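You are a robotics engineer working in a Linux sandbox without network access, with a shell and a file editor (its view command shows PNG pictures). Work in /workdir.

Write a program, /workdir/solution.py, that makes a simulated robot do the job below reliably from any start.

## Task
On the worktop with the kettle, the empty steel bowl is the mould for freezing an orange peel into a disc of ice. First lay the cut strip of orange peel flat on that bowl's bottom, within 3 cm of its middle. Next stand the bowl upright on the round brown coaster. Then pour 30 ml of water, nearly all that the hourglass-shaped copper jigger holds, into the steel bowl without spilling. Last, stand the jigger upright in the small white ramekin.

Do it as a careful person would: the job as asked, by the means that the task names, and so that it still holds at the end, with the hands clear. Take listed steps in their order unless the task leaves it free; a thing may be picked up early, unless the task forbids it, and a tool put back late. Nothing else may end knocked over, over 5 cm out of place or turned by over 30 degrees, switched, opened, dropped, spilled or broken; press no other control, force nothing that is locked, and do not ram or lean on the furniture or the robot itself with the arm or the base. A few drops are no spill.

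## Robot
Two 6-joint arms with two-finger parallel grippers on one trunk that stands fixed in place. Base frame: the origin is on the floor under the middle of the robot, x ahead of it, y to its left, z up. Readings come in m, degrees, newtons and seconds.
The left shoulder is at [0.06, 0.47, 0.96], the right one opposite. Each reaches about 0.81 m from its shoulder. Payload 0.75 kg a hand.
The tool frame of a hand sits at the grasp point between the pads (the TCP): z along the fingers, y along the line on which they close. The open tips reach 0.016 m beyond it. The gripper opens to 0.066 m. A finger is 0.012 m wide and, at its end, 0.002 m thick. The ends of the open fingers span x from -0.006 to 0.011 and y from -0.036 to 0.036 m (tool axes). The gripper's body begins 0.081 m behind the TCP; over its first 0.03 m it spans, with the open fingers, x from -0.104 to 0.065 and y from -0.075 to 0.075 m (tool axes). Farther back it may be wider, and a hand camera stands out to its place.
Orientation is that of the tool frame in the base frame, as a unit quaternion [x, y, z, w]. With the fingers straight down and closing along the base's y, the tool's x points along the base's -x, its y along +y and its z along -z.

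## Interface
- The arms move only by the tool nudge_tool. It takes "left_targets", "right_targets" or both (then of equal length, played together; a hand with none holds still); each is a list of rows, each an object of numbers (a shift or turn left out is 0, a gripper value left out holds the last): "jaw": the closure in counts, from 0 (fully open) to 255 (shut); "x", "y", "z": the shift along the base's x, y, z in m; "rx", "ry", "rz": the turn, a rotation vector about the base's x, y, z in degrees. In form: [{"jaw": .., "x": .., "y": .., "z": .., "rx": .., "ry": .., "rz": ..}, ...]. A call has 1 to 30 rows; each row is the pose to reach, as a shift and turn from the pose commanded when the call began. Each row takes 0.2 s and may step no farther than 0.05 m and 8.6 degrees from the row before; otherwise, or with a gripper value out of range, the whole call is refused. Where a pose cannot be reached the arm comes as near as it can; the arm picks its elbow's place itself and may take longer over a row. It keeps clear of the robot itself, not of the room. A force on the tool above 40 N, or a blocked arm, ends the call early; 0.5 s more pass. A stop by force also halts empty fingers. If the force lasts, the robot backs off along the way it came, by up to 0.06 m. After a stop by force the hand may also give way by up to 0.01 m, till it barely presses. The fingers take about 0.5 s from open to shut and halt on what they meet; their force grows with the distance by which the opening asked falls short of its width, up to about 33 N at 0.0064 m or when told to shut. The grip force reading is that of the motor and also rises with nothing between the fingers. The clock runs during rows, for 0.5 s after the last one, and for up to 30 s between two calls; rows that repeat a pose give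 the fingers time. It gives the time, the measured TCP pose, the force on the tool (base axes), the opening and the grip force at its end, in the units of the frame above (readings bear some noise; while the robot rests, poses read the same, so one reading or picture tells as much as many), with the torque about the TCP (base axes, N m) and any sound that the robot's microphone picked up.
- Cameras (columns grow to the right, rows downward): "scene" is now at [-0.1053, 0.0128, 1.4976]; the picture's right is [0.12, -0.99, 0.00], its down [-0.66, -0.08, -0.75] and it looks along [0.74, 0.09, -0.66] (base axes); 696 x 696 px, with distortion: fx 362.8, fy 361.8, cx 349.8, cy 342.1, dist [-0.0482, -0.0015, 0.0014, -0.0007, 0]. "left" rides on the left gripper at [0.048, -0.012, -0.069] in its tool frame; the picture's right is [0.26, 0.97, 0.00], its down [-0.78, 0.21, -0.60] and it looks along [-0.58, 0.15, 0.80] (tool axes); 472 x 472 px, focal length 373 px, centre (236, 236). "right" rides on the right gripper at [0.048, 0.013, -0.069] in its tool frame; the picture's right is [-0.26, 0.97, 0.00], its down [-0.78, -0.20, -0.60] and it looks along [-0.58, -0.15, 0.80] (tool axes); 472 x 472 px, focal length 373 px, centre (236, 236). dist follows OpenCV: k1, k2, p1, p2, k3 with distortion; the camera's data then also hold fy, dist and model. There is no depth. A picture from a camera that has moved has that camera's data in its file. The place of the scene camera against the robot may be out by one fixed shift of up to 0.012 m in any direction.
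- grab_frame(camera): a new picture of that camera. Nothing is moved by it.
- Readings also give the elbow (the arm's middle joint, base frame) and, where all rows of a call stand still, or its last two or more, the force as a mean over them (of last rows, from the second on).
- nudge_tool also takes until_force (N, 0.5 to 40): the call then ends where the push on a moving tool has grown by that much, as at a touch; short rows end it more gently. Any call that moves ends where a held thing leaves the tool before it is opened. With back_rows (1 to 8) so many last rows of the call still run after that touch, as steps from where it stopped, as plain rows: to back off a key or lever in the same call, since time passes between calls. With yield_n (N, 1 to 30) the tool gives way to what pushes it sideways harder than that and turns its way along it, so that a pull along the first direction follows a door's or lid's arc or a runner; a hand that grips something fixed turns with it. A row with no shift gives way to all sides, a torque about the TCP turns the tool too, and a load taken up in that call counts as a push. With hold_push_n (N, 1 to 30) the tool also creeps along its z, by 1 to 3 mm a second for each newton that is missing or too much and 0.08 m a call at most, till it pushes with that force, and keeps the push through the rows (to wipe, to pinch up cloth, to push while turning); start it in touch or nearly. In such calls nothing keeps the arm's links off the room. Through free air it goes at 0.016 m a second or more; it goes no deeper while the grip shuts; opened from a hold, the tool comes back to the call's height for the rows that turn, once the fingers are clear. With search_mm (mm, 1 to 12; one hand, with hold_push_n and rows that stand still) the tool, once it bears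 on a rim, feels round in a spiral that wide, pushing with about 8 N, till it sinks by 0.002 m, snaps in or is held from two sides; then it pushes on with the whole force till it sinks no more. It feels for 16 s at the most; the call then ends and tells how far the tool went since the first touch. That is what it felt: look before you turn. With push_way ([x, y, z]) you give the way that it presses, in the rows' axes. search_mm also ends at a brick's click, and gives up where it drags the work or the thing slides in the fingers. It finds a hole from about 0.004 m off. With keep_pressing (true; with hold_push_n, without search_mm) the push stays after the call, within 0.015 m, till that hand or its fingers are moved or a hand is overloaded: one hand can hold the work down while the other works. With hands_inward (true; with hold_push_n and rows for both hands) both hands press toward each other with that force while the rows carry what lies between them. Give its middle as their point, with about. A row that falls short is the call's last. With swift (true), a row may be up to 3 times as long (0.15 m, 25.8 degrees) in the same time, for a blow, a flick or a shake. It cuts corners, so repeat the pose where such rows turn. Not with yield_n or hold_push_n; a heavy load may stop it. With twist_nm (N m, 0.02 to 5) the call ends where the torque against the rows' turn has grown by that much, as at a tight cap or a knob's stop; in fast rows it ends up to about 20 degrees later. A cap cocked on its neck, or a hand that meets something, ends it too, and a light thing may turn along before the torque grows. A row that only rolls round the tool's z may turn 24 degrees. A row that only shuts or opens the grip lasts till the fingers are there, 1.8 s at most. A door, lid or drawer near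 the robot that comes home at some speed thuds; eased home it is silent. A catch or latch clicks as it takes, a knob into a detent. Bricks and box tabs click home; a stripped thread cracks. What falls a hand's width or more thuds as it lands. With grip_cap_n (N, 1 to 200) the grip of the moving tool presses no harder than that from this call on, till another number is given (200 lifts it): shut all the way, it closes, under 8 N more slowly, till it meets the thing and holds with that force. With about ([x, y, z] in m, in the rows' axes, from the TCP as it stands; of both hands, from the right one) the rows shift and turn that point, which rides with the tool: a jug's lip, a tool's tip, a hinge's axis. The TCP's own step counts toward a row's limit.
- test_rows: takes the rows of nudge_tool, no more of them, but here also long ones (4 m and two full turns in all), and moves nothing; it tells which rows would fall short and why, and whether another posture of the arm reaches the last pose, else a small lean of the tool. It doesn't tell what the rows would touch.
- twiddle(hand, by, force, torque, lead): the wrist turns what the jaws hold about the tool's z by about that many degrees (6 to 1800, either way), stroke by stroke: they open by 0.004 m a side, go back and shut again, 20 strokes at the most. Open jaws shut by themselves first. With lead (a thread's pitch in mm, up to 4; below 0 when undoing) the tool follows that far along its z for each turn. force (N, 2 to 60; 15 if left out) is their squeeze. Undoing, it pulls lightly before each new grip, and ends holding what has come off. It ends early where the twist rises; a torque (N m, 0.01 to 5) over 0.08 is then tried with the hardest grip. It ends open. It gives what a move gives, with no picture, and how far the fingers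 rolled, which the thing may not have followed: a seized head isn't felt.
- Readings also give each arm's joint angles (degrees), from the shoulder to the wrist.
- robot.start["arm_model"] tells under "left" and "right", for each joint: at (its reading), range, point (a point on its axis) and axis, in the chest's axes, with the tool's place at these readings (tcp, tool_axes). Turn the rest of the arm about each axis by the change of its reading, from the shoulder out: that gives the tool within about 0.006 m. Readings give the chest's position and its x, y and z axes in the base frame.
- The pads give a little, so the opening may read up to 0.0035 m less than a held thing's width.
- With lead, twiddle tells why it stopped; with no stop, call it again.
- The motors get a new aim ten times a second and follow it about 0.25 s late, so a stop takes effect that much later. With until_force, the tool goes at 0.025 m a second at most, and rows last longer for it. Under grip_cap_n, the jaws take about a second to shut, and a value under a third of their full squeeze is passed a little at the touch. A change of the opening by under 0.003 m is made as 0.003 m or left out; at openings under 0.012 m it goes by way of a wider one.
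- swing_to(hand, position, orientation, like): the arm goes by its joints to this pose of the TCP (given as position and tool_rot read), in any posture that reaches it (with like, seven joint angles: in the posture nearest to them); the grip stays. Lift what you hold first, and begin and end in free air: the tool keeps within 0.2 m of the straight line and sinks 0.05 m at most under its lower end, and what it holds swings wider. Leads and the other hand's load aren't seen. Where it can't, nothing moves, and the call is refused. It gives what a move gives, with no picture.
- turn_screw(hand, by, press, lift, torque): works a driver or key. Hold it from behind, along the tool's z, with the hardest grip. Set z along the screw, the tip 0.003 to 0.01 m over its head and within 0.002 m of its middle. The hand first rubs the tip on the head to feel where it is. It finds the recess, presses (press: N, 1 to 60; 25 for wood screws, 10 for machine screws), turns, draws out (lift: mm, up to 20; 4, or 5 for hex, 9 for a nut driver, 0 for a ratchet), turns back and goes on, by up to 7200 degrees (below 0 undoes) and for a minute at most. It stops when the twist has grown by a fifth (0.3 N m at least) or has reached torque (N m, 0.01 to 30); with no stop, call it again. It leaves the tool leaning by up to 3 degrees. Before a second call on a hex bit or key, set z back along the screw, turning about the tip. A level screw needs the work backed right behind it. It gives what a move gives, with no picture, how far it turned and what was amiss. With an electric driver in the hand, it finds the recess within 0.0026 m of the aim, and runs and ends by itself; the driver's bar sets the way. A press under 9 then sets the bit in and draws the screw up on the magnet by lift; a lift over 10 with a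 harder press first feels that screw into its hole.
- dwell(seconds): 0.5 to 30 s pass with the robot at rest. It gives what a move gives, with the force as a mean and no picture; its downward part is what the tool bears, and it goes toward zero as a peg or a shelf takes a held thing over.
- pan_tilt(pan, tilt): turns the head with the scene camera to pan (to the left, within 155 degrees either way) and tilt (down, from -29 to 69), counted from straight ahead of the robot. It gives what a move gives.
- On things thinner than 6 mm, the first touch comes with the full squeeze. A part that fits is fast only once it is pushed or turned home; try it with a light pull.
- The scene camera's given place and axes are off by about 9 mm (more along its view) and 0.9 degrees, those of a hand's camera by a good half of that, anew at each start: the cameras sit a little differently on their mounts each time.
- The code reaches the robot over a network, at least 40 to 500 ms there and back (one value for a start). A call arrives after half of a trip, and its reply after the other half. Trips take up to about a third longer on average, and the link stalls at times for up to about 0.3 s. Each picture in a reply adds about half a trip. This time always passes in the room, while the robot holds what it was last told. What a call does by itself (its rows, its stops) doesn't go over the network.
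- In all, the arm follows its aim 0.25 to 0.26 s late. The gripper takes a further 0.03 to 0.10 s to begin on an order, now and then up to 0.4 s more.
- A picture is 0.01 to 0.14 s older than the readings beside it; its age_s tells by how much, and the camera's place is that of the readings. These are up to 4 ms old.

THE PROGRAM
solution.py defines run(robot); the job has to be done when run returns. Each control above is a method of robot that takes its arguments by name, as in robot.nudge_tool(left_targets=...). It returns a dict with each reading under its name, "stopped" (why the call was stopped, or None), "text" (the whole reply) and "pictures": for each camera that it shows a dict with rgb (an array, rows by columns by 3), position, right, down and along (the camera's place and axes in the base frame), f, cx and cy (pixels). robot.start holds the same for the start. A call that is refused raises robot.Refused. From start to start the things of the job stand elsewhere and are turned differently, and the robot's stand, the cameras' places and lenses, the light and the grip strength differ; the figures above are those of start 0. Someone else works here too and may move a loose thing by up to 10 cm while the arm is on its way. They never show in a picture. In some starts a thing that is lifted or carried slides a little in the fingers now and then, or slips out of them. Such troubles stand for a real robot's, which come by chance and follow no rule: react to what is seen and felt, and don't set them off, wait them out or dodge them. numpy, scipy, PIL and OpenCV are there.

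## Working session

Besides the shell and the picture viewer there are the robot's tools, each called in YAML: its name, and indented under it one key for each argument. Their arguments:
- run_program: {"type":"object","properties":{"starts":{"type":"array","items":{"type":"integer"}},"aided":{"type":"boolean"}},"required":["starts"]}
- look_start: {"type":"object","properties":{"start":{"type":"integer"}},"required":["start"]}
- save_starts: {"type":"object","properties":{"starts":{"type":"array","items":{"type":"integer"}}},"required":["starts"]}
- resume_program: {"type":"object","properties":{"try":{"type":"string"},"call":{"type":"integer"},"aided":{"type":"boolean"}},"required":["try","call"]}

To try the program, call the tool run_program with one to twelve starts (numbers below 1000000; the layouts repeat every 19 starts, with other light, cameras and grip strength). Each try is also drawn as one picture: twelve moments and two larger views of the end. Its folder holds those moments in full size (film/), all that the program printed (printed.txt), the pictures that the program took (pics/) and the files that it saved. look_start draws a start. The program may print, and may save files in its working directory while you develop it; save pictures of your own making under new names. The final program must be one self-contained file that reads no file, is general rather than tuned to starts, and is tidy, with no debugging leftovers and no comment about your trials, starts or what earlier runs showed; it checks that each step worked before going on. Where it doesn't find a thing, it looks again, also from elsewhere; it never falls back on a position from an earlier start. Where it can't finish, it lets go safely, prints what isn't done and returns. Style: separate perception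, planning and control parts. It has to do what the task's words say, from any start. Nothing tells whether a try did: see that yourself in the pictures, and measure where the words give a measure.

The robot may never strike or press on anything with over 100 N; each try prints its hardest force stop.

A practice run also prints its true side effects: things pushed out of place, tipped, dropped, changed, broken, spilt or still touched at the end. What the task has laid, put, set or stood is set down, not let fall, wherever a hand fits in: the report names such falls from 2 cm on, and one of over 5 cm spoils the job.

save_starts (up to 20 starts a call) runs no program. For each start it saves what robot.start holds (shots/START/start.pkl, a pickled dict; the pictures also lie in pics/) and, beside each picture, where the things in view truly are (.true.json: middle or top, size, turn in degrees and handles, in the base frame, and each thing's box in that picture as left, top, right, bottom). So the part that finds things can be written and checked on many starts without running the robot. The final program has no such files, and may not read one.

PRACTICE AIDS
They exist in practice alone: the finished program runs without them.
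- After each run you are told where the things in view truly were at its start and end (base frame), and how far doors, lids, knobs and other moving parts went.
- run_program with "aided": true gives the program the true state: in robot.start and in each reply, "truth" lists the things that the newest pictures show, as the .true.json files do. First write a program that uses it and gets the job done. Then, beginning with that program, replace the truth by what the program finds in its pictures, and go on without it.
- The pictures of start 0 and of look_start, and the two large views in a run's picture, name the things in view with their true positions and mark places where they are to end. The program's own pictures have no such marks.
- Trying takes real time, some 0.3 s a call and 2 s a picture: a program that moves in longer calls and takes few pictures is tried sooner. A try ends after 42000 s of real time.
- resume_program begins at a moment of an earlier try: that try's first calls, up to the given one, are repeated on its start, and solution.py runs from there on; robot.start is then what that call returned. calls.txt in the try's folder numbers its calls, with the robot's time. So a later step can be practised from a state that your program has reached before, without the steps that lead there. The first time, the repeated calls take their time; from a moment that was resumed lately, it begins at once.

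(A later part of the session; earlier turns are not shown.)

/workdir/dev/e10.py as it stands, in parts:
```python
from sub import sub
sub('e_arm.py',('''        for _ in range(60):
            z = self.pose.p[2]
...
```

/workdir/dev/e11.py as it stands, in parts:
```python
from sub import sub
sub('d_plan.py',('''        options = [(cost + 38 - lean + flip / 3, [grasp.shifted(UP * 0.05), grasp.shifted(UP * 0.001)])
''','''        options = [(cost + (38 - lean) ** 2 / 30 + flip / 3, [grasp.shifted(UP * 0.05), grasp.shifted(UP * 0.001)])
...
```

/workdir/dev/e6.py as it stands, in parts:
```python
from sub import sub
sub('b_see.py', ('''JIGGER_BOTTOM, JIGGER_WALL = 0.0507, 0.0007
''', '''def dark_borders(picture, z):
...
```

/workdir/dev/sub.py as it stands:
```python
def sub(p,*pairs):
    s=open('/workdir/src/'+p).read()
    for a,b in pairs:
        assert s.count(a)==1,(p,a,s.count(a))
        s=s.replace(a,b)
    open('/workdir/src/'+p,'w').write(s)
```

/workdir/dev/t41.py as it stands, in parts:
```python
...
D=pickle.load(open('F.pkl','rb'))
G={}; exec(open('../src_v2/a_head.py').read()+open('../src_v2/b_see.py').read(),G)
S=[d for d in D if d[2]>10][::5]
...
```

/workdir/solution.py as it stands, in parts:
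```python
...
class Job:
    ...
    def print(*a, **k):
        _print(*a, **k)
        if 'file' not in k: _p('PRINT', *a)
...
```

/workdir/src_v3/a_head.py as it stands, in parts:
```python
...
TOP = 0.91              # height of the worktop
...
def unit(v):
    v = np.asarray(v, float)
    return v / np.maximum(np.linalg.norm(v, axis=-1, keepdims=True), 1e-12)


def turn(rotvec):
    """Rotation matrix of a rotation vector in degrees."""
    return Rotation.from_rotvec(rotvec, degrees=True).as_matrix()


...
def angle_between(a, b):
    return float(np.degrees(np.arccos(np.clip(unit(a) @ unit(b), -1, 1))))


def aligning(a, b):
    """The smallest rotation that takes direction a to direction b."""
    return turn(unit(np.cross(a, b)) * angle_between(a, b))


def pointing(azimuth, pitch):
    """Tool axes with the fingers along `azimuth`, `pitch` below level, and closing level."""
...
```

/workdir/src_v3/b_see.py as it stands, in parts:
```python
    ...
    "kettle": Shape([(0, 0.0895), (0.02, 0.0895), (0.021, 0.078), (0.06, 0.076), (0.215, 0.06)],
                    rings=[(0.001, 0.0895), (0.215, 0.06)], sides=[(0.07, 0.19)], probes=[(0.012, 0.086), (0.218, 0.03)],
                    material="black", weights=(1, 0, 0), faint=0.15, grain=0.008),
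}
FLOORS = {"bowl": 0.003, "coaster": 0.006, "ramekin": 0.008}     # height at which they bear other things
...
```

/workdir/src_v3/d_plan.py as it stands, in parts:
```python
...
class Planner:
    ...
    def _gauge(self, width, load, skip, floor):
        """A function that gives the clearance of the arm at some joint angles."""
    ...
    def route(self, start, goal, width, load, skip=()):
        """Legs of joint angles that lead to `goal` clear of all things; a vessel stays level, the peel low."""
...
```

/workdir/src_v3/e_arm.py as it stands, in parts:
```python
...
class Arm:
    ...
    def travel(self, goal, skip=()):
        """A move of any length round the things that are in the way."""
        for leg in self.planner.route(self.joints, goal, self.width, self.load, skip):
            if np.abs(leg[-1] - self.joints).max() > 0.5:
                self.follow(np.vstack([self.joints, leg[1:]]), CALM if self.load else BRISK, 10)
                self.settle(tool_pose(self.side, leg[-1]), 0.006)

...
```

```bash
cd /workdir && cat src/c_world.py; cat build.sh
```

```text
# ======================================================================================================
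# Perception: what is known of the things, the cameras and the joints
# ======================================================================================================

THINGS = ("peel", "bowl", "coaster", "jigger", "ramekin")
JOINT_SLOP = np.array([0.12, 0.2, 0.2, 0.5, 0.5, 0.6])      # share of a joint's error that varies with posture
Load = namedtuple("Load", "name pose")                      # a held thing and its pose in the tool frame


class World:
    """A Kalman filter over the errors of cameras and joints and the places of the things."""

    def __init__(self):
        spreads = {"room": [1.0], "scene camera": [0.012] * 3 + [1.0] * 3}
        for side in SHOULDERS:
            spreads[side + " camera"] = [0.007] * 3 + [0.55] * 3
            spreads[side + " joints"] = [0.7, 0.8, 0.8, 2, 2, 3]
            spreads[side + " slop"] = list(JOINT_SLOP)
        spreads.update({name: [1.0, 1.0] for name in THINGS})
        ends = np.cumsum([len(spread) for spread in spreads.values()])
        self.slots = {key: np.arange(end - len(spreads[key]), end) for key, end in zip(spreads, ends)}
        self.state = np.zeros(ends[-1])
        self.covariance = np.diag(np.concatenate(list(spreads.values())) ** 2)
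        self.known = set()          # things whose place on the worktop is known
        self.fixtures = {}          # other obstacles, as (foot, radius, height)
        self.brinks = np.zeros((0, 3))      # points at which the worktop ends: its front edge and the sink
        self.loads = {side: None for side in SHOULDERS}
        self.peel_axis, self.peel_width, self.skin_up = 0.0, 0.0, False

    def foot(self, name, state=None):
        return at_height((self.state if state is None else state)[self.slots[name]], self.floor_under(name))

    def floor_under(self, name):
        bearers = {"peel": ("bowl", "coaster"), "bowl": ("coaster",), "jigger": ("ramekin", "coaster")}
        for bearer in bearers.get(name, ()):
            apart = gap(self.state[self.slots[name]], self.state[self.slots[bearer]])
            if bearer in self.known and apart < SHAPES[bearer].radius:
                return self.floor_under(bearer) + FLOORS[bearer]
        return TOP

    def put(self, name, place, spread):
        self._blur(name, 0, spread)
        self.state[self.slots[name]] = place[:2]
        self.known.add(name)

    def joint_errors(self, side, state=None):
        state = self.state if state is None else state
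        return state[self.slots[side + " joints"]] + state[self.slots[side + " slop"]]

    def arm_moved(self, side, degrees):
        keep = np.exp(-degrees / 40)
        self._blur(side + " slop", keep, JOINT_SLOP * np.sqrt(1 - keep ** 2))

    def head_moved(self):
        self._blur("scene camera", 1, [0.005] * 3 + [0.5] * 3)

    def _blur(self, key, keep, spread):
        slot = self.slots[key]
        self.state[slot] *= keep
        self.covariance[slot] *= keep
        self.covariance[:, slot] *= keep
        self.covariance[slot, slot] += np.square(spread)

    def _slopes(self, keys, function, state):
        value = function(state)
        slopes = np.zeros((len(value), len(state)))
        for index in np.concatenate([self.slots[key] for key in keys]):
            nudged = state.copy()
            nudged[index] += 1e-4
            slopes[:, index] = (function(nudged) - value) / 1e-4
        return value, slopes

    def foresee(self, keys, function):
        """Value and covariance of a function of the state that depends on these slots."""
        value, slopes = self._slopes(keys, function, self.state)
        return value, slopes @ self.covariance @ slopes.T

    def surprise(self, keys, misses):
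        value, spread = self.foresee(keys, misses)
        return float(np.sqrt(value @ np.linalg.solve(spread + np.eye(len(value)), value)))

    def correct(self, keys, misses, softness=(None, None)):
        """Takes in a measurement; misses(state) is counted in its standard deviations.

        There is one pass for each softness: the size from which on a miss counts as an outlier.
        """
        state = self.state
        for soft in softness:
            value, slopes = self._slopes(keys, misses, state)
            noise = np.ones(len(value)) if soft is None else 1 + (value / soft) ** 2
            spread = slopes @ self.covariance @ slopes.T + np.diag(noise)
            gain = np.linalg.solve(spread, slopes @ self.covariance).T
            state = self.state + gain @ (slopes @ (state - self.state) - value)
        covariance = self.covariance - gain @ slopes @ self.covariance
        self.state, self.covariance = state, (covariance + covariance.T) / 2


class View:
    """A picture that is tied to the World: it is posed by the World's state and corrects it."""

    WORKTOP = [(x, y) for x in (0.33, 0.53, 0.73) for y in (-0.4, -0.2, 0.0, 0.2, 0.4)]

    def __init__(self, picture, world, camera, mount):
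        self.picture, self.world, self.camera, self.mount = picture, world, camera, mount
        self.carrier = picture.camera @ mount.inverse()
        self.keys = [camera + " camera"]
        if camera in SHOULDERS:
            self.keys += [camera + " joints", camera + " slop"]
            self.joints = joints_for(camera, self.carrier)
        self.sightings = {}
        self.repose()

    def mount_at(self, state):
        error = state[self.world.slots[self.camera + " camera"]]
        return Pose(error[:3], turn(error[3:])) @ self.mount

    def camera_at(self, state):
        if self.camera not in SHOULDERS:
            return self.carrier @ self.mount_at(state)
        return tool_pose(self.camera, self.joints + self.world.joint_errors(self.camera, state)) @ self.mount_at(state)

    def repose(self):
        self.picture.camera = self.camera_at(self.world.state)

    def hide(self, points, margin):
        if self.picture.camera.to_inner(points)[:, 2].min() > 0.005:
            self.picture.hide(self.picture.project(points), margin)

    def use_fingers(self, width):
        """Corrects the hand camera's mount by where the fingers show; tells whether they were found."""
        mount = self.picture.camera = self.mount_at(self.world.state)
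        shift = locate_fingers(self.picture, width)
        if shift is not None:
            seen = mount.to_inner(shift)

            def misses(state):
                return (self.mount_at(state).to_inner(np.zeros(3)) - seen) / 0.001

            if self.world.surprise(self.keys[:1], misses) < 5:
                self.world.correct(self.keys[:1], misses)
        self.repose()
        return shift is not None

    def use_straight_edges(self):
        """Corrects the camera's turn by the edges that run along the room's axes."""
        normals, mids, lengths = straight_edges(self.picture)
        keys = self.keys + ["room"]

        def slants(state):
            axes = about_z(state[self.world.slots["room"][0]]) @ self.camera_at(state).R
            return normals @ axes.T / np.sqrt(1.05 - (mids @ axes.T) ** 2)

        if len(lengths) < 2:
            return
        slant, spread = self.world.foresee(keys, lambda state: slants(state).ravel())
        noise = 0.004 + 0.35 / lengths
        doubt = np.sqrt(np.diag(spread)).reshape(-1, 3)
        off = np.abs(slant).reshape(-1, 3) / np.hypot(doubt, noise[:, None])
        rows = np.flatnonzero((off.min(1) < 3) & (np.sort(off, axis=1)[:, 1] > 3))
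        axes = off.argmin(1)[rows]
        if len(rows) >= 2 and (len(rows) >= 6 or doubt[rows, axes].max() < 0.025):
            noise = noise[rows] * np.sqrt(np.maximum(1, np.bincount(axes)[axes] / 10))
            self.world.correct(keys, lambda state: slants(state)[rows, axes] / noise, (4, 2, 1, 1))
            self.repose()

    def _points(self, name):
        foot = self.world.foot(name)
        return foot + (Shape.circle(0.005, 0.03, 8) if name == "peel" else SHAPES[name].surface())

    def _share_shown(self, name):
        points = self._points(name)
        return (self.picture.shows(self.picture.project(points))
                & (self.picture.camera.to_inner(points)[:, 2] > 0.02)).mean()

    def _behind_bowl(self, point):
        """Whether the bowl covers a point of the worktop; what seems to lie there is a mirror image in its wall."""
        bowl, foot = SHAPES["bowl"], self.world.foot("bowl")
        if "bowl" not in self.world.known or gap(point, foot) < bowl.radius:
            return False
        pixel = self.picture.project(point)
        return any(gap(self.picture.on_level(pixel, foot[2] + height)[0], foot) < radius
                   for height, radius in zip(bowl.heights, bowl.radii))

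    def _measure(self, name, feet, reach, lifts, least):
        """A point of the thing as (its place, its height over the foot, its covariance), or None."""
        if name == "peel":
            patches = peel_patches(self.picture, feet[0] + UP * 0.005, reach if len(feet) == 1 else 0.6)
            patch = next((patch for patch in patches if not self._behind_bowl(patch.middle)), None)
            if not (patch and patch.whole):
                return None
            way = patch.middle - self.picture.camera.p
            if self.camera in SHOULDERS or name not in self.world.known:
                self.world.peel_axis, self.world.peel_width = long_axis(patch)
                self.world.skin_up = share_around(self.picture, patch, 0.35, "peel") > 0.5
            return patch.middle, 0.005, np.outer(way, way) * 0.2 ** 2 + np.eye(3) * 0.0015 ** 2
        found = find_shape(self.picture, SHAPES[name], feet, reach, lifts)
        if not found or found[1] < least or found[0].quality < 0.3:
            return None
        if found[0].share < (0.12 if reach < 0.06 and found[0].quality > 0.85 else 0.2):
            return None
        seen = self.sightings[name] = found[0]
        if any(gap(seen.pose.p, foot) < radius for foot, radius, _ in self.world.fixtures.values()):
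            return None
        return seen.pose.to_outer(UP * seen.middle), seen.middle, seen.covariance

    def _take_in(self, name, point, height, covariance):
        """Corrects the World by a measured point; only a clear sighting may tell it that a thing has moved."""
        camera, keys = self.picture.camera, self.keys + [name]
        seen = camera.to_inner(point)
        covariance = (camera.R.T @ covariance @ camera.R + np.outer(seen, seen) * 0.012 ** 2
                      + np.eye(3) * (0.0007 + 0.002 * seen[2]) ** 2)
        whiten = np.linalg.inv(np.linalg.cholesky(covariance))

        def misses(state):
            return whiten @ (self.camera_at(state).to_inner(self.world.foot(name, state) + UP * height) - seen)

        if name not in self.world.known or self.world.surprise(keys, misses) > 4:
            sighting = self.sightings.get(name)
            if sighting and name in self.world.known and sighting.quality * min(sighting.share, 0.5) < 0.25:
                return False
            self.world.put(name, point, 0.1)
            if self.world.surprise(keys, misses) > 3:
                whiten = whiten / self.world.surprise(keys, misses)
        self.world.correct(keys, misses)
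        self.repose()
        return True

    def _spot(self, name, wanted):
        """Looks for one thing: at its place, then round about, and on the whole worktop if it is lost."""
        found = None
        if name in self.world.known:
            foot, shown = self.world.foot(name), self._share_shown(name)
            _, spread = self.world.foresee(self.keys + [name],
                                           lambda state: self.camera_at(state).to_inner(self.world.foot(name, state)))
            reach = np.clip(2.5 * np.sqrt(np.trace(spread)), 0.012, 0.05)
            lifts = np.arange(-1, 1.1, 0.5) * reach / 2 if reach > 0.02 else (0.0,)
            if shown > 0.15:
                found = self._measure(name, [foot], reach + 0.01 * (name == "peel"), lifts, 0.1)
            if not found and (wanted or shown > 0.7):
                found = self._measure(name, [foot], 0.125, (0.0,), 0.2)
        elif wanted:
            feet = sorted((at_height(spot, TOP) for spot in self.WORKTOP), key=lambda foot: gap(foot, (0.5, 0)))
            found = self._measure(name, feet, 0.1, (-0.01, 0.01), 0.17)
        return bool(found) and self._take_in(name, *found)

    def spot_things(self, wanted):
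        """Takes in all things that show, the nearest first, and returns their names."""
        def distance(name):
            if name not in self.world.known:
                return 0 if name == "peel" else 10
            top = self._points(name)[:, 2].max()
            nested = 0.06 * (name in ("peel", "jigger"))
            return np.linalg.norm(at_height(self.world.foot(name), top) - self.picture.camera.p) - nested

        seen = set()
        for name in sorted(THINGS, key=distance):
            if self._spot(name, name in wanted):
                seen.add(name)
                if name != "peel":
                    self.hide(self._points(name), 1)
        return seen

    def spot_fixtures(self):
        feet = [at_height(spot, TOP) for spot in self.WORKTOP + [(0.53, -0.6), (0.73, -0.6)]]
        kettle = find_shape(self.picture, SHAPES["kettle"], feet, 0.1)
        if kettle and kettle[1] > 0.08:
            self.world.fixtures["kettle"] = (kettle[0].pose.p, 0.11, 0.25)
        fruit = [patch.middle for area, patch in find_patches(self.picture, "fruit", TOP + 0.06)
                 if area > 0.004 and np.linalg.norm(patch.middle[:2]) < 1.1]
        if fruit:
            self.world.fixtures["fruit"] = (at_height(fruit[0], TOP), 0.115, 0.09)


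class Eyes:
    """Takes pictures and brings the World up to date with them."""

    def __init__(self, link, world):
        self.link, self.world = link, world
        self.mounts = {}
        self.finger_checks = {side: 0 for side in SHOULDERS}

    def view(self, camera):
        """A new View in which the robot and what it holds are marked as hidden."""
        picture = Picture(self.link.picture(camera))
        if camera not in SHOULDERS:
            view = View(picture, self.world, camera, Pose(np.zeros(3), picture.camera.R))
            for side in SHOULDERS:
                elbow, wrist, tool = arm_chain(side, self.true_joints(side))
                for part in [link_points(SHOULDERS[side], elbow), link_points(elbow, wrist)]:
                    view.hide(part, 2)
                for part in GRIPPER_PARTS:
                    view.hide(tool.to_outer(part), 2)
        else:
            if camera not in self.mounts:
                self.mounts[camera] = self.link.pose(camera).inverse() @ picture.camera
            view = View(picture, self.world, camera, self.mounts[camera])
            if self.finger_checks[camera] < 3 and self.link.width(camera) > 0.045 and not self.world.loads[camera]:
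                self.finger_checks[camera] += view.use_fingers(self.link.width(camera))
        for side in [camera] if camera in SHOULDERS else SHOULDERS:
            tool = tool_pose(side, self.true_joints(side))
            for finger in (-1, 1):
                view.hide(tool.to_outer(finger_corners(self.link.width(side), finger)), 6 if side == camera else 2)
        return view

    def true_joints(self, side):
        return joints_for(side, self.link.pose(side)) + self.world.joint_errors(side)

    def look(self, camera, *wanted):
        """Looks at all things, and harder for the wanted ones; returns the View and the names of those seen."""
        view = self.view(camera)
        for side, load in self.world.loads.items():
            if load and camera in (side, "scene"):
                self._check_load(view, side, load)
        if camera not in SHOULDERS:
            view.use_straight_edges()
        seen = view.spot_things(wanted)
        if camera in SHOULDERS:
            view.use_straight_edges()
        return view, seen

    def peel_between_fingers(self, side):
        picture = self.view(side).picture
        spots = box_points((0.008, 0.034), (-0.015, 0.015), (TIP - 0.006, TIP + 0.006))
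        pixels = picture.project(tool_pose(side, self.true_joints(side)).to_outer(spots))
        return picture.look_up(np.maximum(picture.materials["peel"], picture.materials["fruit"]), pixels).mean() > 0.15

    def _check_load(self, view, side, load):
        """Follows a held thing that has slid in the fingers, and marks it as hidden."""
        tool = tool_pose(side, self.true_joints(side))
        if load.name == "peel":
            view.hide((tool @ load.pose).to_outer(box_points((-0.035, 0.035), (-0.025, 0.025), (0, 0.01))), 3)
            return
        shape, pose = SHAPES[load.name], tool @ load.pose
        seen = None
        if load.name == "jigger" and view.camera == side:
            seen = fit_shape(view.picture, shape, pose, [0.003] * 3 + [3, 5], 0.004)
        elif load.name == "bowl" and view.camera == "scene":
            seen = fit_shape(view.picture, shape, pose, [0.01, 0.01, 0.002, 3, 3], 0.015)
        if seen and seen.quality > (0.2 if load.name == "jigger" else 0.6):
            pose = seen.pose
            self.world.loads[side] = Load(load.name, tool.inverse() @ pose)
        view.hide(pose.to_outer(shape.surface()), 3)


#!/bin/bash
cd /workdir
cat src/[a-f]_*.py > solution.py
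[ "$1" = dev ] && cat dev/hooks.py >> solution.py
python3 -c "compile(open('solution.py').read(),'s','exec')"
```

```bash
cd /workdir/dev && python3 - <<'E'
from sub import sub
sub('b_see.py', ('''sides=[(0.07, 0.19)], probes=[(0.012, 0.086), (0.218, 0.03)],
''','''sides=[(0.07, 0.19)],
                    probes=[(0.012, 0.086), (0.218, 0.03)],
'''))
E
cd /workdir && ./build.sh && awk 'length>120{print FILENAME": "FNR}' solution.py; grep -n -E "open\(|pickle|truth|np\.load|imread|imwrite|start [0-9]|TODO" solution.py; python3 - <<'E'
import ast,re,collections
s=open('/workdir/solution.py').read(); t=ast.parse(s)
names=set()
for n in ast.walk(t):
    if isinstance(n,(ast.FunctionDef,ast.ClassDef)): names.add(n.name)
    if isinstance(n,ast.Name) and isinstance(n.ctx,ast.Store): names.add(n.id)
    if isinstance(n,ast.Attribute) and isinstance(n.ctx,ast.Store): names.add(n.attr)
    if isinstance(n,ast.alias): names.add(n.asname or n.name)
c=collections.Counter(re.findall(r'\w+',s))
print('unused:',[n for n in names if c[n]<2])
E
grep -n "skip" solution.py | head -20; wc solution.py
```

```text
unused: ['aligning', '__matmul__']
1049:    def _obstacles(self, skip):
1051:                  for name in self.world.known if name not in skip and name in ("bowl", "jigger", "ramekin")]
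1056:    def _gauge(self, width, load, skip, floor):
1059:        x, y, radius, top = self._obstacles(skip).T
1071:    def _best(self, options, now, width, load=None, skip=(), extra=None):
1073:        clearance, best = self._gauge(width, load, skip, TOP - MARGIN), None
1120:    def route(self, start, goal, width, load, skip=()):
1124:        clearance = self._gauge(width, load, skip, TOP - 0.02 * is_peel)
1509:    def travel(self, goal, skip=()):
1511:        for leg in self.planner.route(self.joints, goal, self.width, self.load, skip):
  2070  11161 101585 solution.py
```

```bash
cd /workdir/dev && grep -n "travel(\|route(" ../src/*.py | grep -v "def " | cut -c1-150; python3 - <<'E'
from sub import sub
sub('a_head.py', ('''def aligning(a, b):
    """The smallest rotation that takes direction a to direction b."""
    return turn(unit(np.cross(a, b)) * angle_between(a, b))


''',''))
sub('e_arm.py', ('def travel(self, goal, skip=()):','def travel(self, goal):'), ('self.width, self.load, skip):','self.width, self.load):'))
sub('d_plan.py', ('def route(self, start, goal, width, load, skip=()):','def route(self, start, goal, width, load):'), ('self._gauge(width, load, skip, TOP - 0.02 * is_peel)','self._gauge(width, load, (), TOP - 0.02 * is_peel)'))
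E
cd /workdir && ./build.sh dev && cat dev/x12.py >> solution.py && cd dev && timeout 550 python3 m12.py 2>&1 | tail -8; cd /workdir && ./build.sh && md5sum solution.py && tail -3 solution.py
```

```text
../src/d_plan.py:277:                self.route(now, poses[0], PEEL_OPENING, load)
../src/d_plan.py:407:                return np.vstack(back[:3] + self.route(back[3], stand.poses[0], JIGGER_WAIST, load))
../src/e_arm.py:146:        for leg in self.planner.route(self.joints, goal, self.width, self.load, skip):
../src/e_arm.py:161:            self.follow(np.vstack(self.planner.route(self.joints, goal, self.width, self.load)), QUICK)
../src/f_job.py:50:                arm.travel(need(arm.planner.aside(arm.load, arm.joints), "hold the %s aside" % arm.load.name)[0])
../src/f_job.py:52:                arm.travel(arm.planner.rest())
../src/f_job.py:59:            arm.travel(plan.poses[0])
../src/f_job.py:204:        arm.travel(spot.shifted(UP * 0.03))
../src/f_job.py:243:        arm.travel(poses[0])
../src/f_job.py:348:            arm.travel(over)
[28 63s]    sweep left [0.399 0.129 0.965] err (-0 0 0) [-11.1, 13.6, -6.6]
[34 71s]    sweep left [0.328 0.118 0.936] err (-0 0 0) [-11.1, 13.6, -6.6]
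[34 71s]    put peel [0.34  0.12  0.926] was None
[35 73s]    jaws (0.066,) 0.066 0.0
[36 75s]    glide left [0.328 0.118 0.996] err (-0 0 0) 0.0
[37 76s]    jaws (0.066,) 0.066 0.0
[39 81s]    travel left [0.295 0.157 1.022] err (-0 0 -0) q [-53.   3.  94.   0.  78.  -2.]

4079fab87c5531aee359eb5cbeb74838  solution.py

def run(robot):
    Job(robot).run()
```

run_program:
  starts: [647,649,650,651,654,663,664,665,667,671,672,677]

```text
start 647: the program ran to its end; ended at 282 s after 209 calls; force stops 0; side effects: none; picture: runs/051_start647/film.png
truly, at the start (base frame, m): orange peel middle [0.38, 0.18, 0.914]; steel cube bowl middle [0.559, 0.365, 0.938], turned 94.0 degrees; coaster middle [0.539, 0.169, 0.913], turned 123.0 degrees; tall copper jigger middle [0.314, -0.042, 0.971], turned 5.0 degrees; ramekin middle [0.549, -0.044, 0.933], turned 137.0 degrees; kettle switch middle [0.549, -0.403, 0.948], turned to 0.0 degrees (shut 0.0, open 14.0); kettle lid middle [0.623, -0.321, 1.125], turned to -0.0 degrees (shut 0.0, open 82.0); kettle middle [0.632, -0.348, 1.024], turned -70.0 degrees; kettle base middle [0.621, -0.318, 0.921], turned -70.0 degrees
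truly, at the end (base frame, m): steel cube bowl middle [0.537, 0.169, 0.944], turned 84.0 degrees; tall copper jigger middle [0.549, -0.049, 0.979], turned 16.0 degrees; ramekin middle [0.549, -0.044, 0.933], turned 137.0 degrees; orange middle [0.711, 0.053, 0.953]; orange middle [0.756, -0.011, 0.953]; white fruit bowl middle [0.757, 0.035, 0.934], turned -90.0 degrees; top sink run drawer middle [0.524, 0.205, 0.787], slid to 0.0 (shut 0.0, open 0.475); orange middle [0.804, 0.051, 0.953]; kettle switch middle [0.549, -0.403, 0.948], turned to 0.0 degrees (shut 0.0, open 14.0); kettle base middle [0.621, -0.318, 0.921], turned -70.0 degrees; kettle lid middle [0.623, -0.321, 1.125], turned to -0.0 degrees (shut 0.0, open 82.0); kettle middle [0.632, -0.348, 1.024], turned -70.0 degrees; second sink run drawer middle [0.524, 0.205, 0.641], slid to 0.0 (shut 0.0, open 0.475)
truly, parts that move: kettle switch turns from 0 (shut) to 14 (open) degrees: 0 at the start, 0 to 0 on the way, 0 at the end; kettle lid turns from 0 (shut) to 82 (open) degrees: -0 at the start, -0 to -0 on the way, -0 at the end; top sink run drawer slides from 0 (shut) to 475 (open) mm: 0 at the start, 0 to 0 on the way, 0 at the end; second sink run drawer slides from 0 (shut) to 475 (open) mm: 0 at the start, 0 to 0 on the way, 0 at the end; third sink run drawer slides from 0 (shut) to 475 (open) mm: 0 at the start, 0 to 0 on the way, 0 at the end
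Done.

start 649: the program ran to its end; ended at 268 s after 211 calls; force stops 0; side effects: none; picture: runs/051_start649/film.png
truly, at the start (base frame, m): orange peel middle [0.33, 0.13, 0.914]; steel cube bowl middle [0.559, 0.32, 0.938], turned 36.0 degrees; coaster middle [0.507, 0.085, 0.913], turned -64.0 degrees; tall copper jigger middle [0.383, 0.009, 0.971], turned -66.0 degrees; ramekin middle [0.518, -0.147, 0.933], turned 149.0 degrees; kettle switch middle [0.499, -0.453, 0.948], turned to 0.0 degrees (shut 0.0, open 14.0); kettle lid middle [0.573, -0.371, 1.125], turned to -0.0 degrees (shut 0.0, open 82.0); kettle middle [0.582, -0.398, 1.024], turned -70.0 degrees; kettle base middle [0.571, -0.368, 0.921], turned -70.0 degrees; top sink run drawer middle [0.474, 0.155, 0.787], slid to 0.0 (shut 0.0, open 0.475)
truly, at the end (base frame, m): orange peel middle [0.499, 0.075, 0.924]; steel cube bowl middle [0.502, 0.08, 0.944], turned 4.0 degrees; tall copper jigger middle [0.521, -0.147, 0.979], turned -62.0 degrees; ramekin middle [0.518, -0.147, 0.933], turned 149.0 degrees; kettle base middle [0.571, -0.368, 0.921], turned -70.0 degrees; kettle middle [0.582, -0.398, 1.024], turned -70.0 degrees; kettle lid middle [0.573, -0.371, 1.125], turned to -0.0 degrees (shut 0.0, open 82.0); orange middle [0.661, 0.003, 0.953]; orange middle [0.706, -0.061, 0.953]; kettle switch middle [0.499, -0.453, 0.948], turned to 0.0 degrees (shut 0.0, open 14.0); white fruit bowl middle [0.707, -0.015, 0.934], turned -90.0 degrees; orange middle [0.754, 0.001, 0.953]; top sink run drawer middle [0.474, 0.155, 0.787], slid to 0.0 (shut 0.0, open 0.475)
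truly, parts that move: kettle switch turns from 0 (shut) to 14 (open) degrees: 0 at the start, 0 to 0 on the way, 0 at the end; kettle lid turns from 0 (shut) to 82 (open) degrees: -0 at the start, -0 to -0 on the way, -0 at the end; top sink run drawer slides from 0 (shut) to 475 (open) mm: 0 at the start, 0 to 0 on the way, 0 at the end; second sink run drawer slides from 0 (shut) to 475 (open) mm: 0 at the start, 0 to 0 on the way, 0 at the end; tap lever turns from 0 (shut) to 40 (open) degrees: 0 at the start, 0 to 0 on the way, 0 at the end
Done.

start 650: the program ran to its end; ended at 304 s after 203 calls; force stops 0; side effects: none; picture: runs/051_start650/film.png
truly, at the start (base frame, m): orange peel middle [0.33, 0.13, 0.914]; steel cube bowl middle [0.472, 0.373, 0.938], turned -148.0 degrees; coaster middle [0.47, 0.01, 0.913], turned 111.0 degrees; tall copper jigger middle [0.339, 0.005, 0.971], turned -27.0 degrees; ramekin middle [0.514, -0.121, 0.933], turned 93.0 degrees; kettle switch middle [0.499, -0.453, 0.948], turned to 0.0 degrees (shut 0.0, open 14.0); kettle lid middle [0.573, -0.371, 1.125], turned to -0.0 degrees (shut 0.0, open 82.0); kettle middle [0.582, -0.398, 1.024], turned -70.0 degrees; kettle base middle [0.571, -0.368, 0.921], turned -70.0 degrees; top sink run drawer middle [0.474, 0.155, 0.787], slid to 0.0 (shut 0.0, open 0.475)
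truly, at the end (base frame, m): orange peel middle [0.474, 0.01, 0.924]; steel cube bowl middle [0.476, 0.007, 0.944], turned 163.0 degrees; tall copper jigger middle [0.519, -0.12, 0.979], turned -38.0 degrees; ramekin middle [0.514, -0.121, 0.933], turned 93.0 degrees; kettle lid middle [0.573, -0.371, 1.125], turned to -0.0 degrees (shut 0.0, open 82.0); orange middle [0.661, 0.003, 0.953]; kettle base middle [0.571, -0.368, 0.921], turned -70.0 degrees; kettle middle [0.582, -0.398, 1.024], turned -70.0 degrees; orange middle [0.706, -0.061, 0.953]; white fruit bowl middle [0.707, -0.015, 0.934], turned -90.0 degrees; orange middle [0.754, 0.001, 0.953]; top sink run drawer middle [0.474, 0.155, 0.787], slid to 0.0 (shut 0.0, open 0.475)
truly, parts that move: kettle switch turns from 0 (shut) to 14 (open) degrees: 0 at the start, 0 to 0 on the way, 0 at the end; kettle lid turns from 0 (shut) to 82 (open) degrees: -0 at the start, -0 to -0 on the way, -0 at the end; top sink run drawer slides from 0 (shut) to 475 (open) mm: 0 at the start, 0 to 0 on the way, 0 at the end; second sink run drawer slides from 0 (shut) to 475 (open) mm: 0 at the start, 0 to 0 on the way, 0 at the end; tap lever turns from 0 (shut) to 40 (open) degrees: 0 at the start, 0 to 0 on the way, 0 at the end
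Done.

start 651: the program ran to its end; ended at 374 s after 242 calls; force stops 0; side effects: none; picture: runs/051_start651/film.png
truly, at the start (base frame, m): orange peel middle [0.33, 0.13, 0.914]; steel cube bowl middle [0.521, 0.354, 0.938], turned -12.0 degrees; coaster middle [0.338, -0.003, 0.913], turned -153.0 degrees; tall copper jigger middle [0.442, -0.166, 0.971], turned -164.0 degrees; ramekin middle [0.535, -0.116, 0.933], turned -3.0 degrees; kettle switch middle [0.499, -0.453, 0.948], turned to 0.0 degrees (shut 0.0, open 14.0); kettle lid middle [0.573, -0.371, 1.125], turned to -0.0 degrees (shut 0.0, open 82.0); kettle middle [0.582, -0.398, 1.024], turned -70.0 degrees; kettle base middle [0.571, -0.368, 0.921], turned -70.0 degrees; top sink run drawer middle [0.474, 0.155, 0.787], slid to 0.0 (shut 0.0, open 0.475)
truly, at the end (base frame, m): orange peel middle [0.344, -0.002, 0.924]; steel cube bowl middle [0.341, -0.003, 0.944], turned -61.0 degrees; tall copper jigger middle [0.542, -0.115, 0.979], turned -165.0 degrees; ramekin middle [0.535, -0.116, 0.933], turned -3.0 degrees; orange middle [0.661, 0.003, 0.953]; orange middle [0.706, -0.061, 0.953]; kettle base middle [0.571, -0.368, 0.921], turned -70.0 degrees; kettle lid middle [0.573, -0.371, 1.125], turned to -0.0 degrees (shut 0.0, open 82.0); kettle middle [0.582, -0.398, 1.024], turned -70.0 degrees; white fruit bowl middle [0.707, -0.015, 0.934], turned -90.0 degrees; kettle switch middle [0.499, -0.453, 0.948], turned to 0.0 degrees (shut 0.0, open 14.0); orange middle [0.754, 0.001, 0.953]; top sink run drawer middle [0.474, 0.155, 0.787], slid to 0.0 (shut 0.0, open 0.475)
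truly, parts that move: kettle switch turns from 0 (shut) to 14 (open) degrees: 0 at the start, 0 to 0 on the way, 0 at the end; kettle lid turns from 0 (shut) to 82 (open) degrees: -0 at the start, -0 to -0 on the way, -0 at the end; top sink run drawer slides from 0 (shut) to 475 (open) mm: 0 at the start, 0 to 0 on the way, 0 at the end; second sink run drawer slides from 0 (shut) to 475 (open) mm: 0 at the start, 0 to 0 on the way, 0 at the end; tap lever turns from 0 (shut) to 40 (open) degrees: 0 at the start, 0 to 0 on the way, 0 at the end
Trouble: the peel has slipped from the fingers
Done.

start 654: the program ran to its end; ended at 312 s after 248 calls; force stops 0; side effects: none; picture: runs/051_start654/film.png
truly, at the start (base frame, m): orange peel middle [0.33, 0.13, 0.914]; steel cube bowl middle [0.539, 0.376, 0.938], turned -31.0 degrees; coaster middle [0.51, 0.044, 0.913], turned -103.0 degrees; tall copper jigger middle [0.432, -0.12, 0.971], turned -86.0 degrees; ramekin middle [0.554, -0.194, 0.933], turned -178.0 degrees; kettle switch middle [0.499, -0.453, 0.948], turned to 0.0 degrees (shut 0.0, open 14.0); kettle lid middle [0.573, -0.371, 1.125], turned to -0.0 degrees (shut 0.0, open 82.0); kettle middle [0.582, -0.398, 1.024], turned -70.0 degrees; kettle base middle [0.571, -0.368, 0.921], turned -70.0 degrees; top sink run drawer middle [0.474, 0.155, 0.787], slid to 0.0 (shut 0.0, open 0.475)
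truly, at the end (base frame, m): orange peel middle [0.509, 0.049, 0.924]; steel cube bowl middle [0.509, 0.039, 0.944], turned -62.0 degrees; tall copper jigger middle [0.551, -0.194, 0.979], turned -114.0 degrees; ramekin middle [0.554, -0.194, 0.933], turned -178.0 degrees; kettle base middle [0.571, -0.368, 0.921], turned -70.0 degrees; kettle lid middle [0.573, -0.371, 1.125], turned to -0.0 degrees (shut 0.0, open 82.0); kettle middle [0.582, -0.398, 1.024], turned -70.0 degrees; orange middle [0.663, 0.0, 0.953]; orange middle [0.71, -0.063, 0.953]; white fruit bowl middle [0.714, -0.021, 0.934], turned -85.0 degrees; orange middle [0.756, 0.001, 0.953]; top sink run drawer middle [0.474, 0.155, 0.787], slid to 0.0 (shut 0.0, open 0.475); kettle base cord middle [0.776, -0.448, 0.946]
truly, parts that move: kettle switch turns from 0 (shut) to 14 (open) degrees: 0 at the start, 0 to 0 on the way, 0 at the end; kettle lid turns from 0 (shut) to 82 (open) degrees: -0 at the start, -0 to -0 on the way, -0 at the end; top sink run drawer slides from 0 (shut) to 475 (open) mm: 0 at the start, 0 to 0 on the way, 0 at the end; second sink run drawer slides from 0 (shut) to 475 (open) mm: 0 at the start, 0 to 0 on the way, 0 at the end; tap lever turns from 0 (shut) to 40 (open) degrees: 0 at the start, 0 to 0 on the way, 0 at the end; tap spout turns from 0 (shut) to 60 (open) degrees: 0 at the start, 0 to 0 on the way, 0 at the end
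Trouble: the bowl does not stand on the middle of the coaster
Done.

start 663: the program ran to its end; ended at 236 s after 207 calls; force stops 0; side effects: none; picture: runs/051_start663/film.png
truly, at the start (base frame, m): orange peel middle [0.33, 0.08, 0.914]; steel cube bowl middle [0.388, 0.319, 0.938], turned 64.0 degrees; coaster middle [0.461, -0.012, 0.913], turned -15.0 degrees; tall copper jigger middle [0.39, -0.146, 0.971], turned 111.0 degrees; ramekin middle [0.525, -0.217, 0.933], turned -10.0 degrees; kettle lid middle [0.573, -0.421, 1.125], turned to -0.0 degrees (shut 0.0, open 82.0); kettle switch middle [0.499, -0.503, 0.948], turned to 0.0 degrees (shut 0.0, open 14.0); kettle middle [0.582, -0.448, 1.024], turned -70.0 degrees; kettle base middle [0.571, -0.418, 0.921], turned -70.0 degrees; top sink run drawer middle [0.474, 0.105, 0.787], slid to 0.0 (shut 0.0, open 0.475)
truly, at the end (base frame, m): orange peel middle [0.46, -0.011, 0.924]; steel cube bowl middle [0.457, -0.015, 0.944], turned 46.0 degrees; tall copper jigger middle [0.527, -0.217, 0.979], turned 95.0 degrees; ramekin middle [0.525, -0.217, 0.933], turned -10.0 degrees; kettle lid middle [0.573, -0.421, 1.125], turned to -0.0 degrees (shut 0.0, open 82.0); kettle base middle [0.571, -0.418, 0.921], turned -70.0 degrees; kettle middle [0.582, -0.448, 1.024], turned -70.0 degrees; orange middle [0.661, -0.047, 0.953]; kettle switch middle [0.499, -0.503, 0.948], turned to 0.0 degrees (shut 0.0, open 14.0); orange middle [0.706, -0.111, 0.953]; white fruit bowl middle [0.707, -0.065, 0.934], turned -90.0 degrees; orange middle [0.754, -0.049, 0.953]; top sink run drawer middle [0.474, 0.105, 0.787], slid to 0.0 (shut 0.0, open 0.475); kettle base cord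 middle [0.776, -0.498, 0.946]
truly, parts that move: kettle lid turns from 0 (shut) to 82 (open) degrees: -0 at the start, -0 to -0 on the way, -0 at the end; kettle switch turns from 0 (shut) to 14 (open) degrees: 0 at the start, 0 to 0 on the way, 0 at the end; top sink run drawer slides from 0 (shut) to 475 (open) mm: 0 at the start, 0 to 0 on the way, 0 at the end; second sink run drawer slides from 0 (shut) to 475 (open) mm: 0 at the start, 0 to 0 on the way, 0 at the end
Done.

start 664: the program ran to its end; ended at 295 s after 203 calls; force stops 0; side effects: none; picture: runs/051_start664/film.png
truly, at the start (base frame, m): orange peel middle [0.38, 0.13, 0.914]; steel cube bowl middle [0.4, 0.333, 0.938], turned 30.0 degrees; coaster middle [0.463, 0.067, 0.913], turned -161.0 degrees; tall copper jigger middle [0.368, -0.111, 0.971], turned -44.0 degrees; ramekin middle [0.57, -0.161, 0.933], turned -89.0 degrees; kettle switch middle [0.549, -0.453, 0.948], turned to 0.0 degrees (shut 0.0, open 14.0); kettle lid middle [0.623, -0.371, 1.125], turned to -0.0 degrees (shut 0.0, open 82.0); kettle middle [0.632, -0.398, 1.024], turned -70.0 degrees; kettle base middle [0.621, -0.368, 0.921], turned -70.0 degrees
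truly, at the end (base frame, m): orange peel middle [0.455, 0.069, 0.924]; steel cube bowl middle [0.457, 0.069, 0.944], turned 6.0 degrees; tall copper jigger middle [0.569, -0.158, 0.979], turned -66.0 degrees; ramekin middle [0.57, -0.161, 0.933], turned -89.0 degrees; kettle lid middle [0.623, -0.371, 1.125], turned to -0.0 degrees (shut 0.0, open 82.0); kettle base middle [0.621, -0.368, 0.921], turned -70.0 degrees; kettle middle [0.632, -0.398, 1.024], turned -70.0 degrees; orange middle [0.711, 0.003, 0.953]; kettle switch middle [0.549, -0.453, 0.948], turned to 0.0 degrees (shut 0.0, open 14.0); orange middle [0.756, -0.061, 0.953]; white fruit bowl middle [0.757, -0.015, 0.934], turned -90.0 degrees; orange middle [0.804, 0.001, 0.953]; top sink run drawer middle [0.524, 0.155, 0.787], slid to 0.0 (shut 0.0, open 0.475)
truly, parts that move: kettle switch turns from 0 (shut) to 14 (open) degrees: 0 at the start, 0 to 0 on the way, 0 at the end; kettle lid turns from 0 (shut) to 82 (open) degrees: -0 at the start, -0 to -0 on the way, -0 at the end; top sink run drawer slides from 0 (shut) to 475 (open) mm: 0 at the start, 0 to 0 on the way, 0 at the end; second sink run drawer slides from 0 (shut) to 475 (open) mm: 0 at the start, 0 to 0 on the way, 0 at the end; third sink run drawer slides from 0 (shut) to 475 (open) mm: 0 at the start, 0 to 0 on the way, 0 at the end
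Done.

start 665: the program ran to its end; ended at 347 s after 221 calls; force stops 0; side effects: none; picture: runs/051_start665/film.png
truly, at the start (base frame, m): orange peel middle [0.43, 0.08, 0.914]; steel cube bowl middle [0.507, 0.322, 0.938], turned 59.0 degrees; coaster middle [0.525, 0.093, 0.913], turned 162.0 degrees; tall copper jigger middle [0.505, -0.277, 0.971], turned -52.0 degrees; ramekin middle [0.552, -0.078, 0.933], turned -1.0 degrees; kettle switch middle [0.599, -0.503, 0.948], turned to 0.0 degrees (shut 0.0, open 14.0); kettle lid middle [0.673, -0.421, 1.125], turned to -0.0 degrees (shut 0.0, open 82.0); kettle middle [0.682, -0.448, 1.024], turned -70.0 degrees; kettle base middle [0.671, -0.418, 0.921], turned -70.0 degrees
truly, at the end (base frame, m): orange peel middle [0.525, 0.095, 0.924]; steel cube bowl middle [0.527, 0.092, 0.944], turned 37.0 degrees; tall copper jigger middle [0.554, -0.079, 0.979], turned -86.0 degrees; ramekin middle [0.552, -0.078, 0.933], turned -1.0 degrees; orange middle [0.761, -0.047, 0.953]; top sink run drawer middle [0.574, 0.105, 0.787], slid to 0.0 (shut 0.0, open 0.475); orange middle [0.806, -0.111, 0.953]; white fruit bowl middle [0.807, -0.065, 0.934], turned -90.0 degrees; kettle base middle [0.671, -0.418, 0.921], turned -70.0 degrees; kettle lid middle [0.673, -0.421, 1.125], turned to -0.0 degrees (shut 0.0, open 82.0); orange middle [0.854, -0.049, 0.953]; kettle middle [0.682, -0.448, 1.024], turned -70.0 degrees; kettle switch middle [0.599, -0.503, 0.948], turned to 0.0 degrees (shut 0.0, open 14.0); second sink run drawer middle [0.574, 0.105, 0.641], slid to 0.0 (shut 0.0, open 0.475)
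truly, parts that move: kettle switch turns from 0 (shut) to 14 (open) degrees: 0 at the start, 0 to 0 on the way, 0 at the end; kettle lid turns from 0 (shut) to 82 (open) degrees: -0 at the start, -0 to -0 on the way, -0 at the end; top sink run drawer slides from 0 (shut) to 475 (open) mm: 0 at the start, 0 to 0 on the way, 0 at the end; second sink run drawer slides from 0 (shut) to 475 (open) mm: 0 at the start, 0 to 0 on the way, 0 at the end; third sink run drawer slides from 0 (shut) to 475 (open) mm: 0 at the start, 0 to 0 on the way, 0 at the end
Done.

start 667: the program ran to its end; ended at 319 s after 225 calls; force stops 0; side effects: none; picture: runs/051_start667/film.png
truly, at the start (base frame, m): orange peel middle [0.38, 0.03, 0.914]; steel cube bowl middle [0.652, 0.183, 0.938], turned -80.0 degrees; coaster middle [0.46, -0.02, 0.913], turned -14.0 degrees; tall copper jigger middle [0.445, -0.137, 0.971], turned 174.0 degrees; ramekin middle [0.534, -0.245, 0.933], turned -154.0 degrees
truly, at the end (base frame, m): orange peel middle [0.459, -0.017, 0.924]; steel cube bowl middle [0.46, -0.016, 0.944], turned -102.0 degrees; tall copper jigger middle [0.532, -0.245, 0.979], turned 142.0 degrees; ramekin middle [0.534, -0.245, 0.933], turned -154.0 degrees; kettle lid middle [0.623, -0.471, 1.125], turned to -0.0 degrees (shut 0.0, open 82.0); kettle middle [0.632, -0.498, 1.024], turned -70.0 degrees; kettle base middle [0.621, -0.468, 0.921], turned -70.0 degrees; kettle switch middle [0.549, -0.553, 0.948], turned to 0.0 degrees (shut 0.0, open 14.0); orange middle [0.711, -0.097, 0.953]; orange middle [0.756, -0.161, 0.953]; white fruit bowl middle [0.757, -0.115, 0.934], turned -90.0 degrees; orange middle [0.804,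 -0.099, 0.953]; kettle base cord middle [0.826, -0.548, 0.946]; top sink run drawer middle [0.524, 0.055, 0.787], slid to 0.0 (shut 0.0, open 0.475)
truly, parts that move: kettle switch turns from 0 (shut) to 14 (open) degrees: 0 at the start, 0 to 0 on the way, 0 at the end; kettle lid turns from 0 (shut) to 82 (open) degrees: -0 at the start, -0 to -0 on the way, -0 at the end; top sink run drawer slides from 0 (shut) to 475 (open) mm: 0 at the start, 0 to 0 on the way, 0 at the end; second sink run drawer slides from 0 (shut) to 475 (open) mm: 0 at the start, 0 to 0 on the way, 0 at the end; third sink run drawer slides from 0 (shut) to 475 (open) mm: 0 at the start, 0 to 0 on the way, 0 at the end
Done.

start 671: the program ran to its end; ended at 277 s after 215 calls; force stops 0; side effects: none; picture: runs/051_start671/film.png
truly, at the start (base frame, m): orange peel middle [0.43, 0.13, 0.914]; steel cube bowl middle [0.436, 0.286, 0.938], turned -104.0 degrees; coaster middle [0.542, 0.069, 0.913], turned 67.0 degrees; tall copper jigger middle [0.467, -0.111, 0.971], turned 77.0 degrees; ramekin middle [0.603, -0.097, 0.933], turned 126.0 degrees
truly, at the end (base frame, m): orange peel middle [0.545, 0.076, 0.924]; steel cube bowl middle [0.539, 0.068, 0.944], turned -113.0 degrees; tall copper jigger middle [0.589, -0.09, 0.979], turned 109.0 degrees; ramekin middle [0.603, -0.097, 0.933], turned 126.0 degrees; orange middle [0.761, 0.003, 0.953]; orange middle [0.806, -0.062, 0.953]; kettle lid middle [0.672, -0.371, 1.125], turned to -0.0 degrees (shut 0.0, open 82.0); kettle base middle [0.671, -0.368, 0.921], turned -70.0 degrees; white fruit bowl middle [0.807, -0.015, 0.934], turned -90.0 degrees; kettle middle [0.682, -0.398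, 1.024], turned -70.0 degrees; kettle switch middle [0.599, -0.453, 0.948], turned to 0.0 degrees (shut 0.0, open 14.0); orange middle [0.854, 0.001, 0.953]; top sink run drawer middle [0.574, 0.155, 0.787], slid to 0.0 (shut 0.0, open 0.475)
truly, parts that move: kettle lid turns from 0 (shut) to 82 (open) degrees: -0 at the start, -0 to -0 on the way, -0 at the end; kettle switch turns from 0 (shut) to 14 (open) degrees: 0 at the start, 0 to 0 on the way, 0 at the end; top sink run drawer slides from 0 (shut) to 475 (open) mm: 0 at the start, 0 to 0 on the way, 0 at the end; second sink run drawer slides from 0 (shut) to 475 (open) mm: 0 at the start, 0 to 0 on the way, 0 at the end; third sink run drawer slides from 0 (shut) to 475 (open) mm: 0 at the start, 0 to 0 on the way, 0 at the end; tap lever turns from 0 (shut) to 40 (open) degrees: 0 at the start, 0 to 0 on the way, 0 at the end
Done.

start 672: the program ran to its end; ended at 272 s after 205 calls; force stops 0; side effects: none; picture: runs/051_start672/film.png
truly, at the start (base frame, m): orange peel middle [0.33, 0.08, 0.914]; steel cube bowl middle [0.356, 0.212, 0.938], turned -155.0 degrees; coaster middle [0.464, -0.004, 0.913], turned 12.0 degrees; tall copper jigger middle [0.295, -0.258, 0.971], turned 82.0 degrees; ramekin middle [0.492, -0.164, 0.933], turned -91.0 degrees; top sink run drawer middle [0.474, 0.105, 0.787], slid to 0.0 (shut 0.0, open 0.475)
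truly, at the end (base frame, m): orange peel middle [0.455, -0.003, 0.924]; steel cube bowl middle [0.459, -0.002, 0.944], turned -166.0 degrees; tall copper jigger middle [0.492, -0.162, 0.979], turned 65.0 degrees; ramekin middle [0.492, -0.164, 0.933], turned -91.0 degrees; orange middle [0.661, -0.047, 0.953]; kettle lid middle [0.572, -0.421, 1.125], turned to -0.0 degrees (shut 0.0, open 82.0); kettle base middle [0.571, -0.418, 0.921], turned -70.0 degrees; orange middle [0.706, -0.112, 0.953]; kettle middle [0.582, -0.448, 1.024], turned -70.0 degrees; white fruit bowl middle [0.707, -0.065, 0.934], turned -90.0 degrees; kettle switch middle [0.499, -0.503, 0.948], turned to 0.0 degrees (shut 0.0, open 14.0); orange middle [0.754, -0.049, 0.953]; top sink run drawer middle [0.474, 0.105, 0.787], slid to 0.0 (shut 0.0, open 0.475)
truly, parts that move: top sink run drawer slides from 0 (shut) to 475 (open) mm: 0 at the start, 0 to 0 on the way, 0 at the end; kettle lid turns from 0 (shut) to 82 (open) degrees: -0 at the start, -0 to -0 on the way, -0 at the end; kettle switch turns from 0 (shut) to 14 (open) degrees: 0 at the start, 0 to 0 on the way, 0 at the end; second sink run drawer slides from 0 (shut) to 475 (open) mm: 0 at the start, 0 to 0 on the way, 0 at the end; tap lever turns from 0 (shut) to 40 (open) degrees: 0 at the start, 0 to 0 on the way, 0 at the end
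Done.

start 677: the program ran to its end; ended at 234 s after 196 calls; force stops 0; side effects: none; picture: runs/051_start677/film.png
truly, at the start (base frame, m): orange peel middle [0.38, 0.13, 0.914]; steel cube bowl middle [0.509, 0.331, 0.938], turned 123.0 degrees; coaster middle [0.45, 0.088, 0.913], turned 53.0 degrees; tall copper jigger middle [0.367, -0.17, 0.971], turned -31.0 degrees; ramekin middle [0.573, -0.107, 0.933], turned 0.0 degrees; kettle switch middle [0.549, -0.453, 0.948], turned to 0.0 degrees (shut 0.0, open 14.0); kettle lid middle [0.623, -0.371, 1.125], turned to -0.0 degrees (shut 0.0, open 82.0); kettle middle [0.632, -0.398, 1.024], turned -70.0 degrees; kettle base middle [0.621, -0.368, 0.921], turned -70.0 degrees
truly, at the end (base frame, m): orange peel middle [0.45, 0.086, 0.924]; steel cube bowl middle [0.447, 0.084, 0.944], turned 94.0 degrees; tall copper jigger middle [0.577, -0.105, 0.979], turned -40.0 degrees; ramekin middle [0.573, -0.107, 0.933], turned 0.0 degrees; orange middle [0.711, 0.003, 0.953]; orange middle [0.756, -0.061, 0.953]; kettle lid middle [0.623, -0.371, 1.125], turned to -0.0 degrees (shut 0.0, open 82.0); kettle base middle [0.621, -0.368, 0.921], turned -70.0 degrees; kettle middle [0.632, -0.398, 1.024], turned -70.0 degrees; white fruit bowl middle [0.757, -0.015, 0.934], turned -90.0 degrees; kettle switch middle [0.549, -0.453, 0.948], turned to 0.0 degrees (shut 0.0, open 14.0); orange middle [0.804, 0.001, 0.953]; top sink run drawer middle [0.524, 0.155, 0.787], slid to 0.0 (shut 0.0, open 0.475)
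truly, parts that move: kettle switch turns from 0 (shut) to 14 (open) degrees: 0 at the start, 0 to 0 on the way, 0 at the end; kettle lid turns from 0 (shut) to 82 (open) degrees: -0 at the start, -0 to -0 on the way, -0 at the end; top sink run drawer slides from 0 (shut) to 475 (open) mm: 0 at the start, 0 to 0 on the way, 0 at the end; second sink run drawer slides from 0 (shut) to 475 (open) mm: 0 at the start, 0 to 0 on the way, 0 at the end; third sink run drawer slides from 0 (shut) to 475 (open) mm: 0 at the start, 0 to 0 on the way, 0 at the end
Done.
```

```bash
cd /workdir && cp -r src src_v4 && cd dev && python3 - <<'E'
import glob,cv2,numpy as np
t=[]
for f in sorted(glob.glob('/workdir/runs/051*')):
    p=sorted(glob.glob(f+'/pics/*_scene.png'))[-1]; im=cv2.imread(p)[200:460,210:560]
    im=cv2.resize(im,None,fx=1.4,fy=1.4,interpolation=cv2.INTER_LANCZOS4); im=np.clip(im*(205/np.percentile(im,85)),0,255).astype(np.uint8)
    cv2.putText(im,f[-3:],(3,18),0,0.6,(255,0,0),2); t.append(im)
cv2.imwrite('/workdir/pics/v.png',np.vstack([np.hstack(t[i:i+3]) for i in range(0,12,3)]))
E
```

```text
(no output)
```

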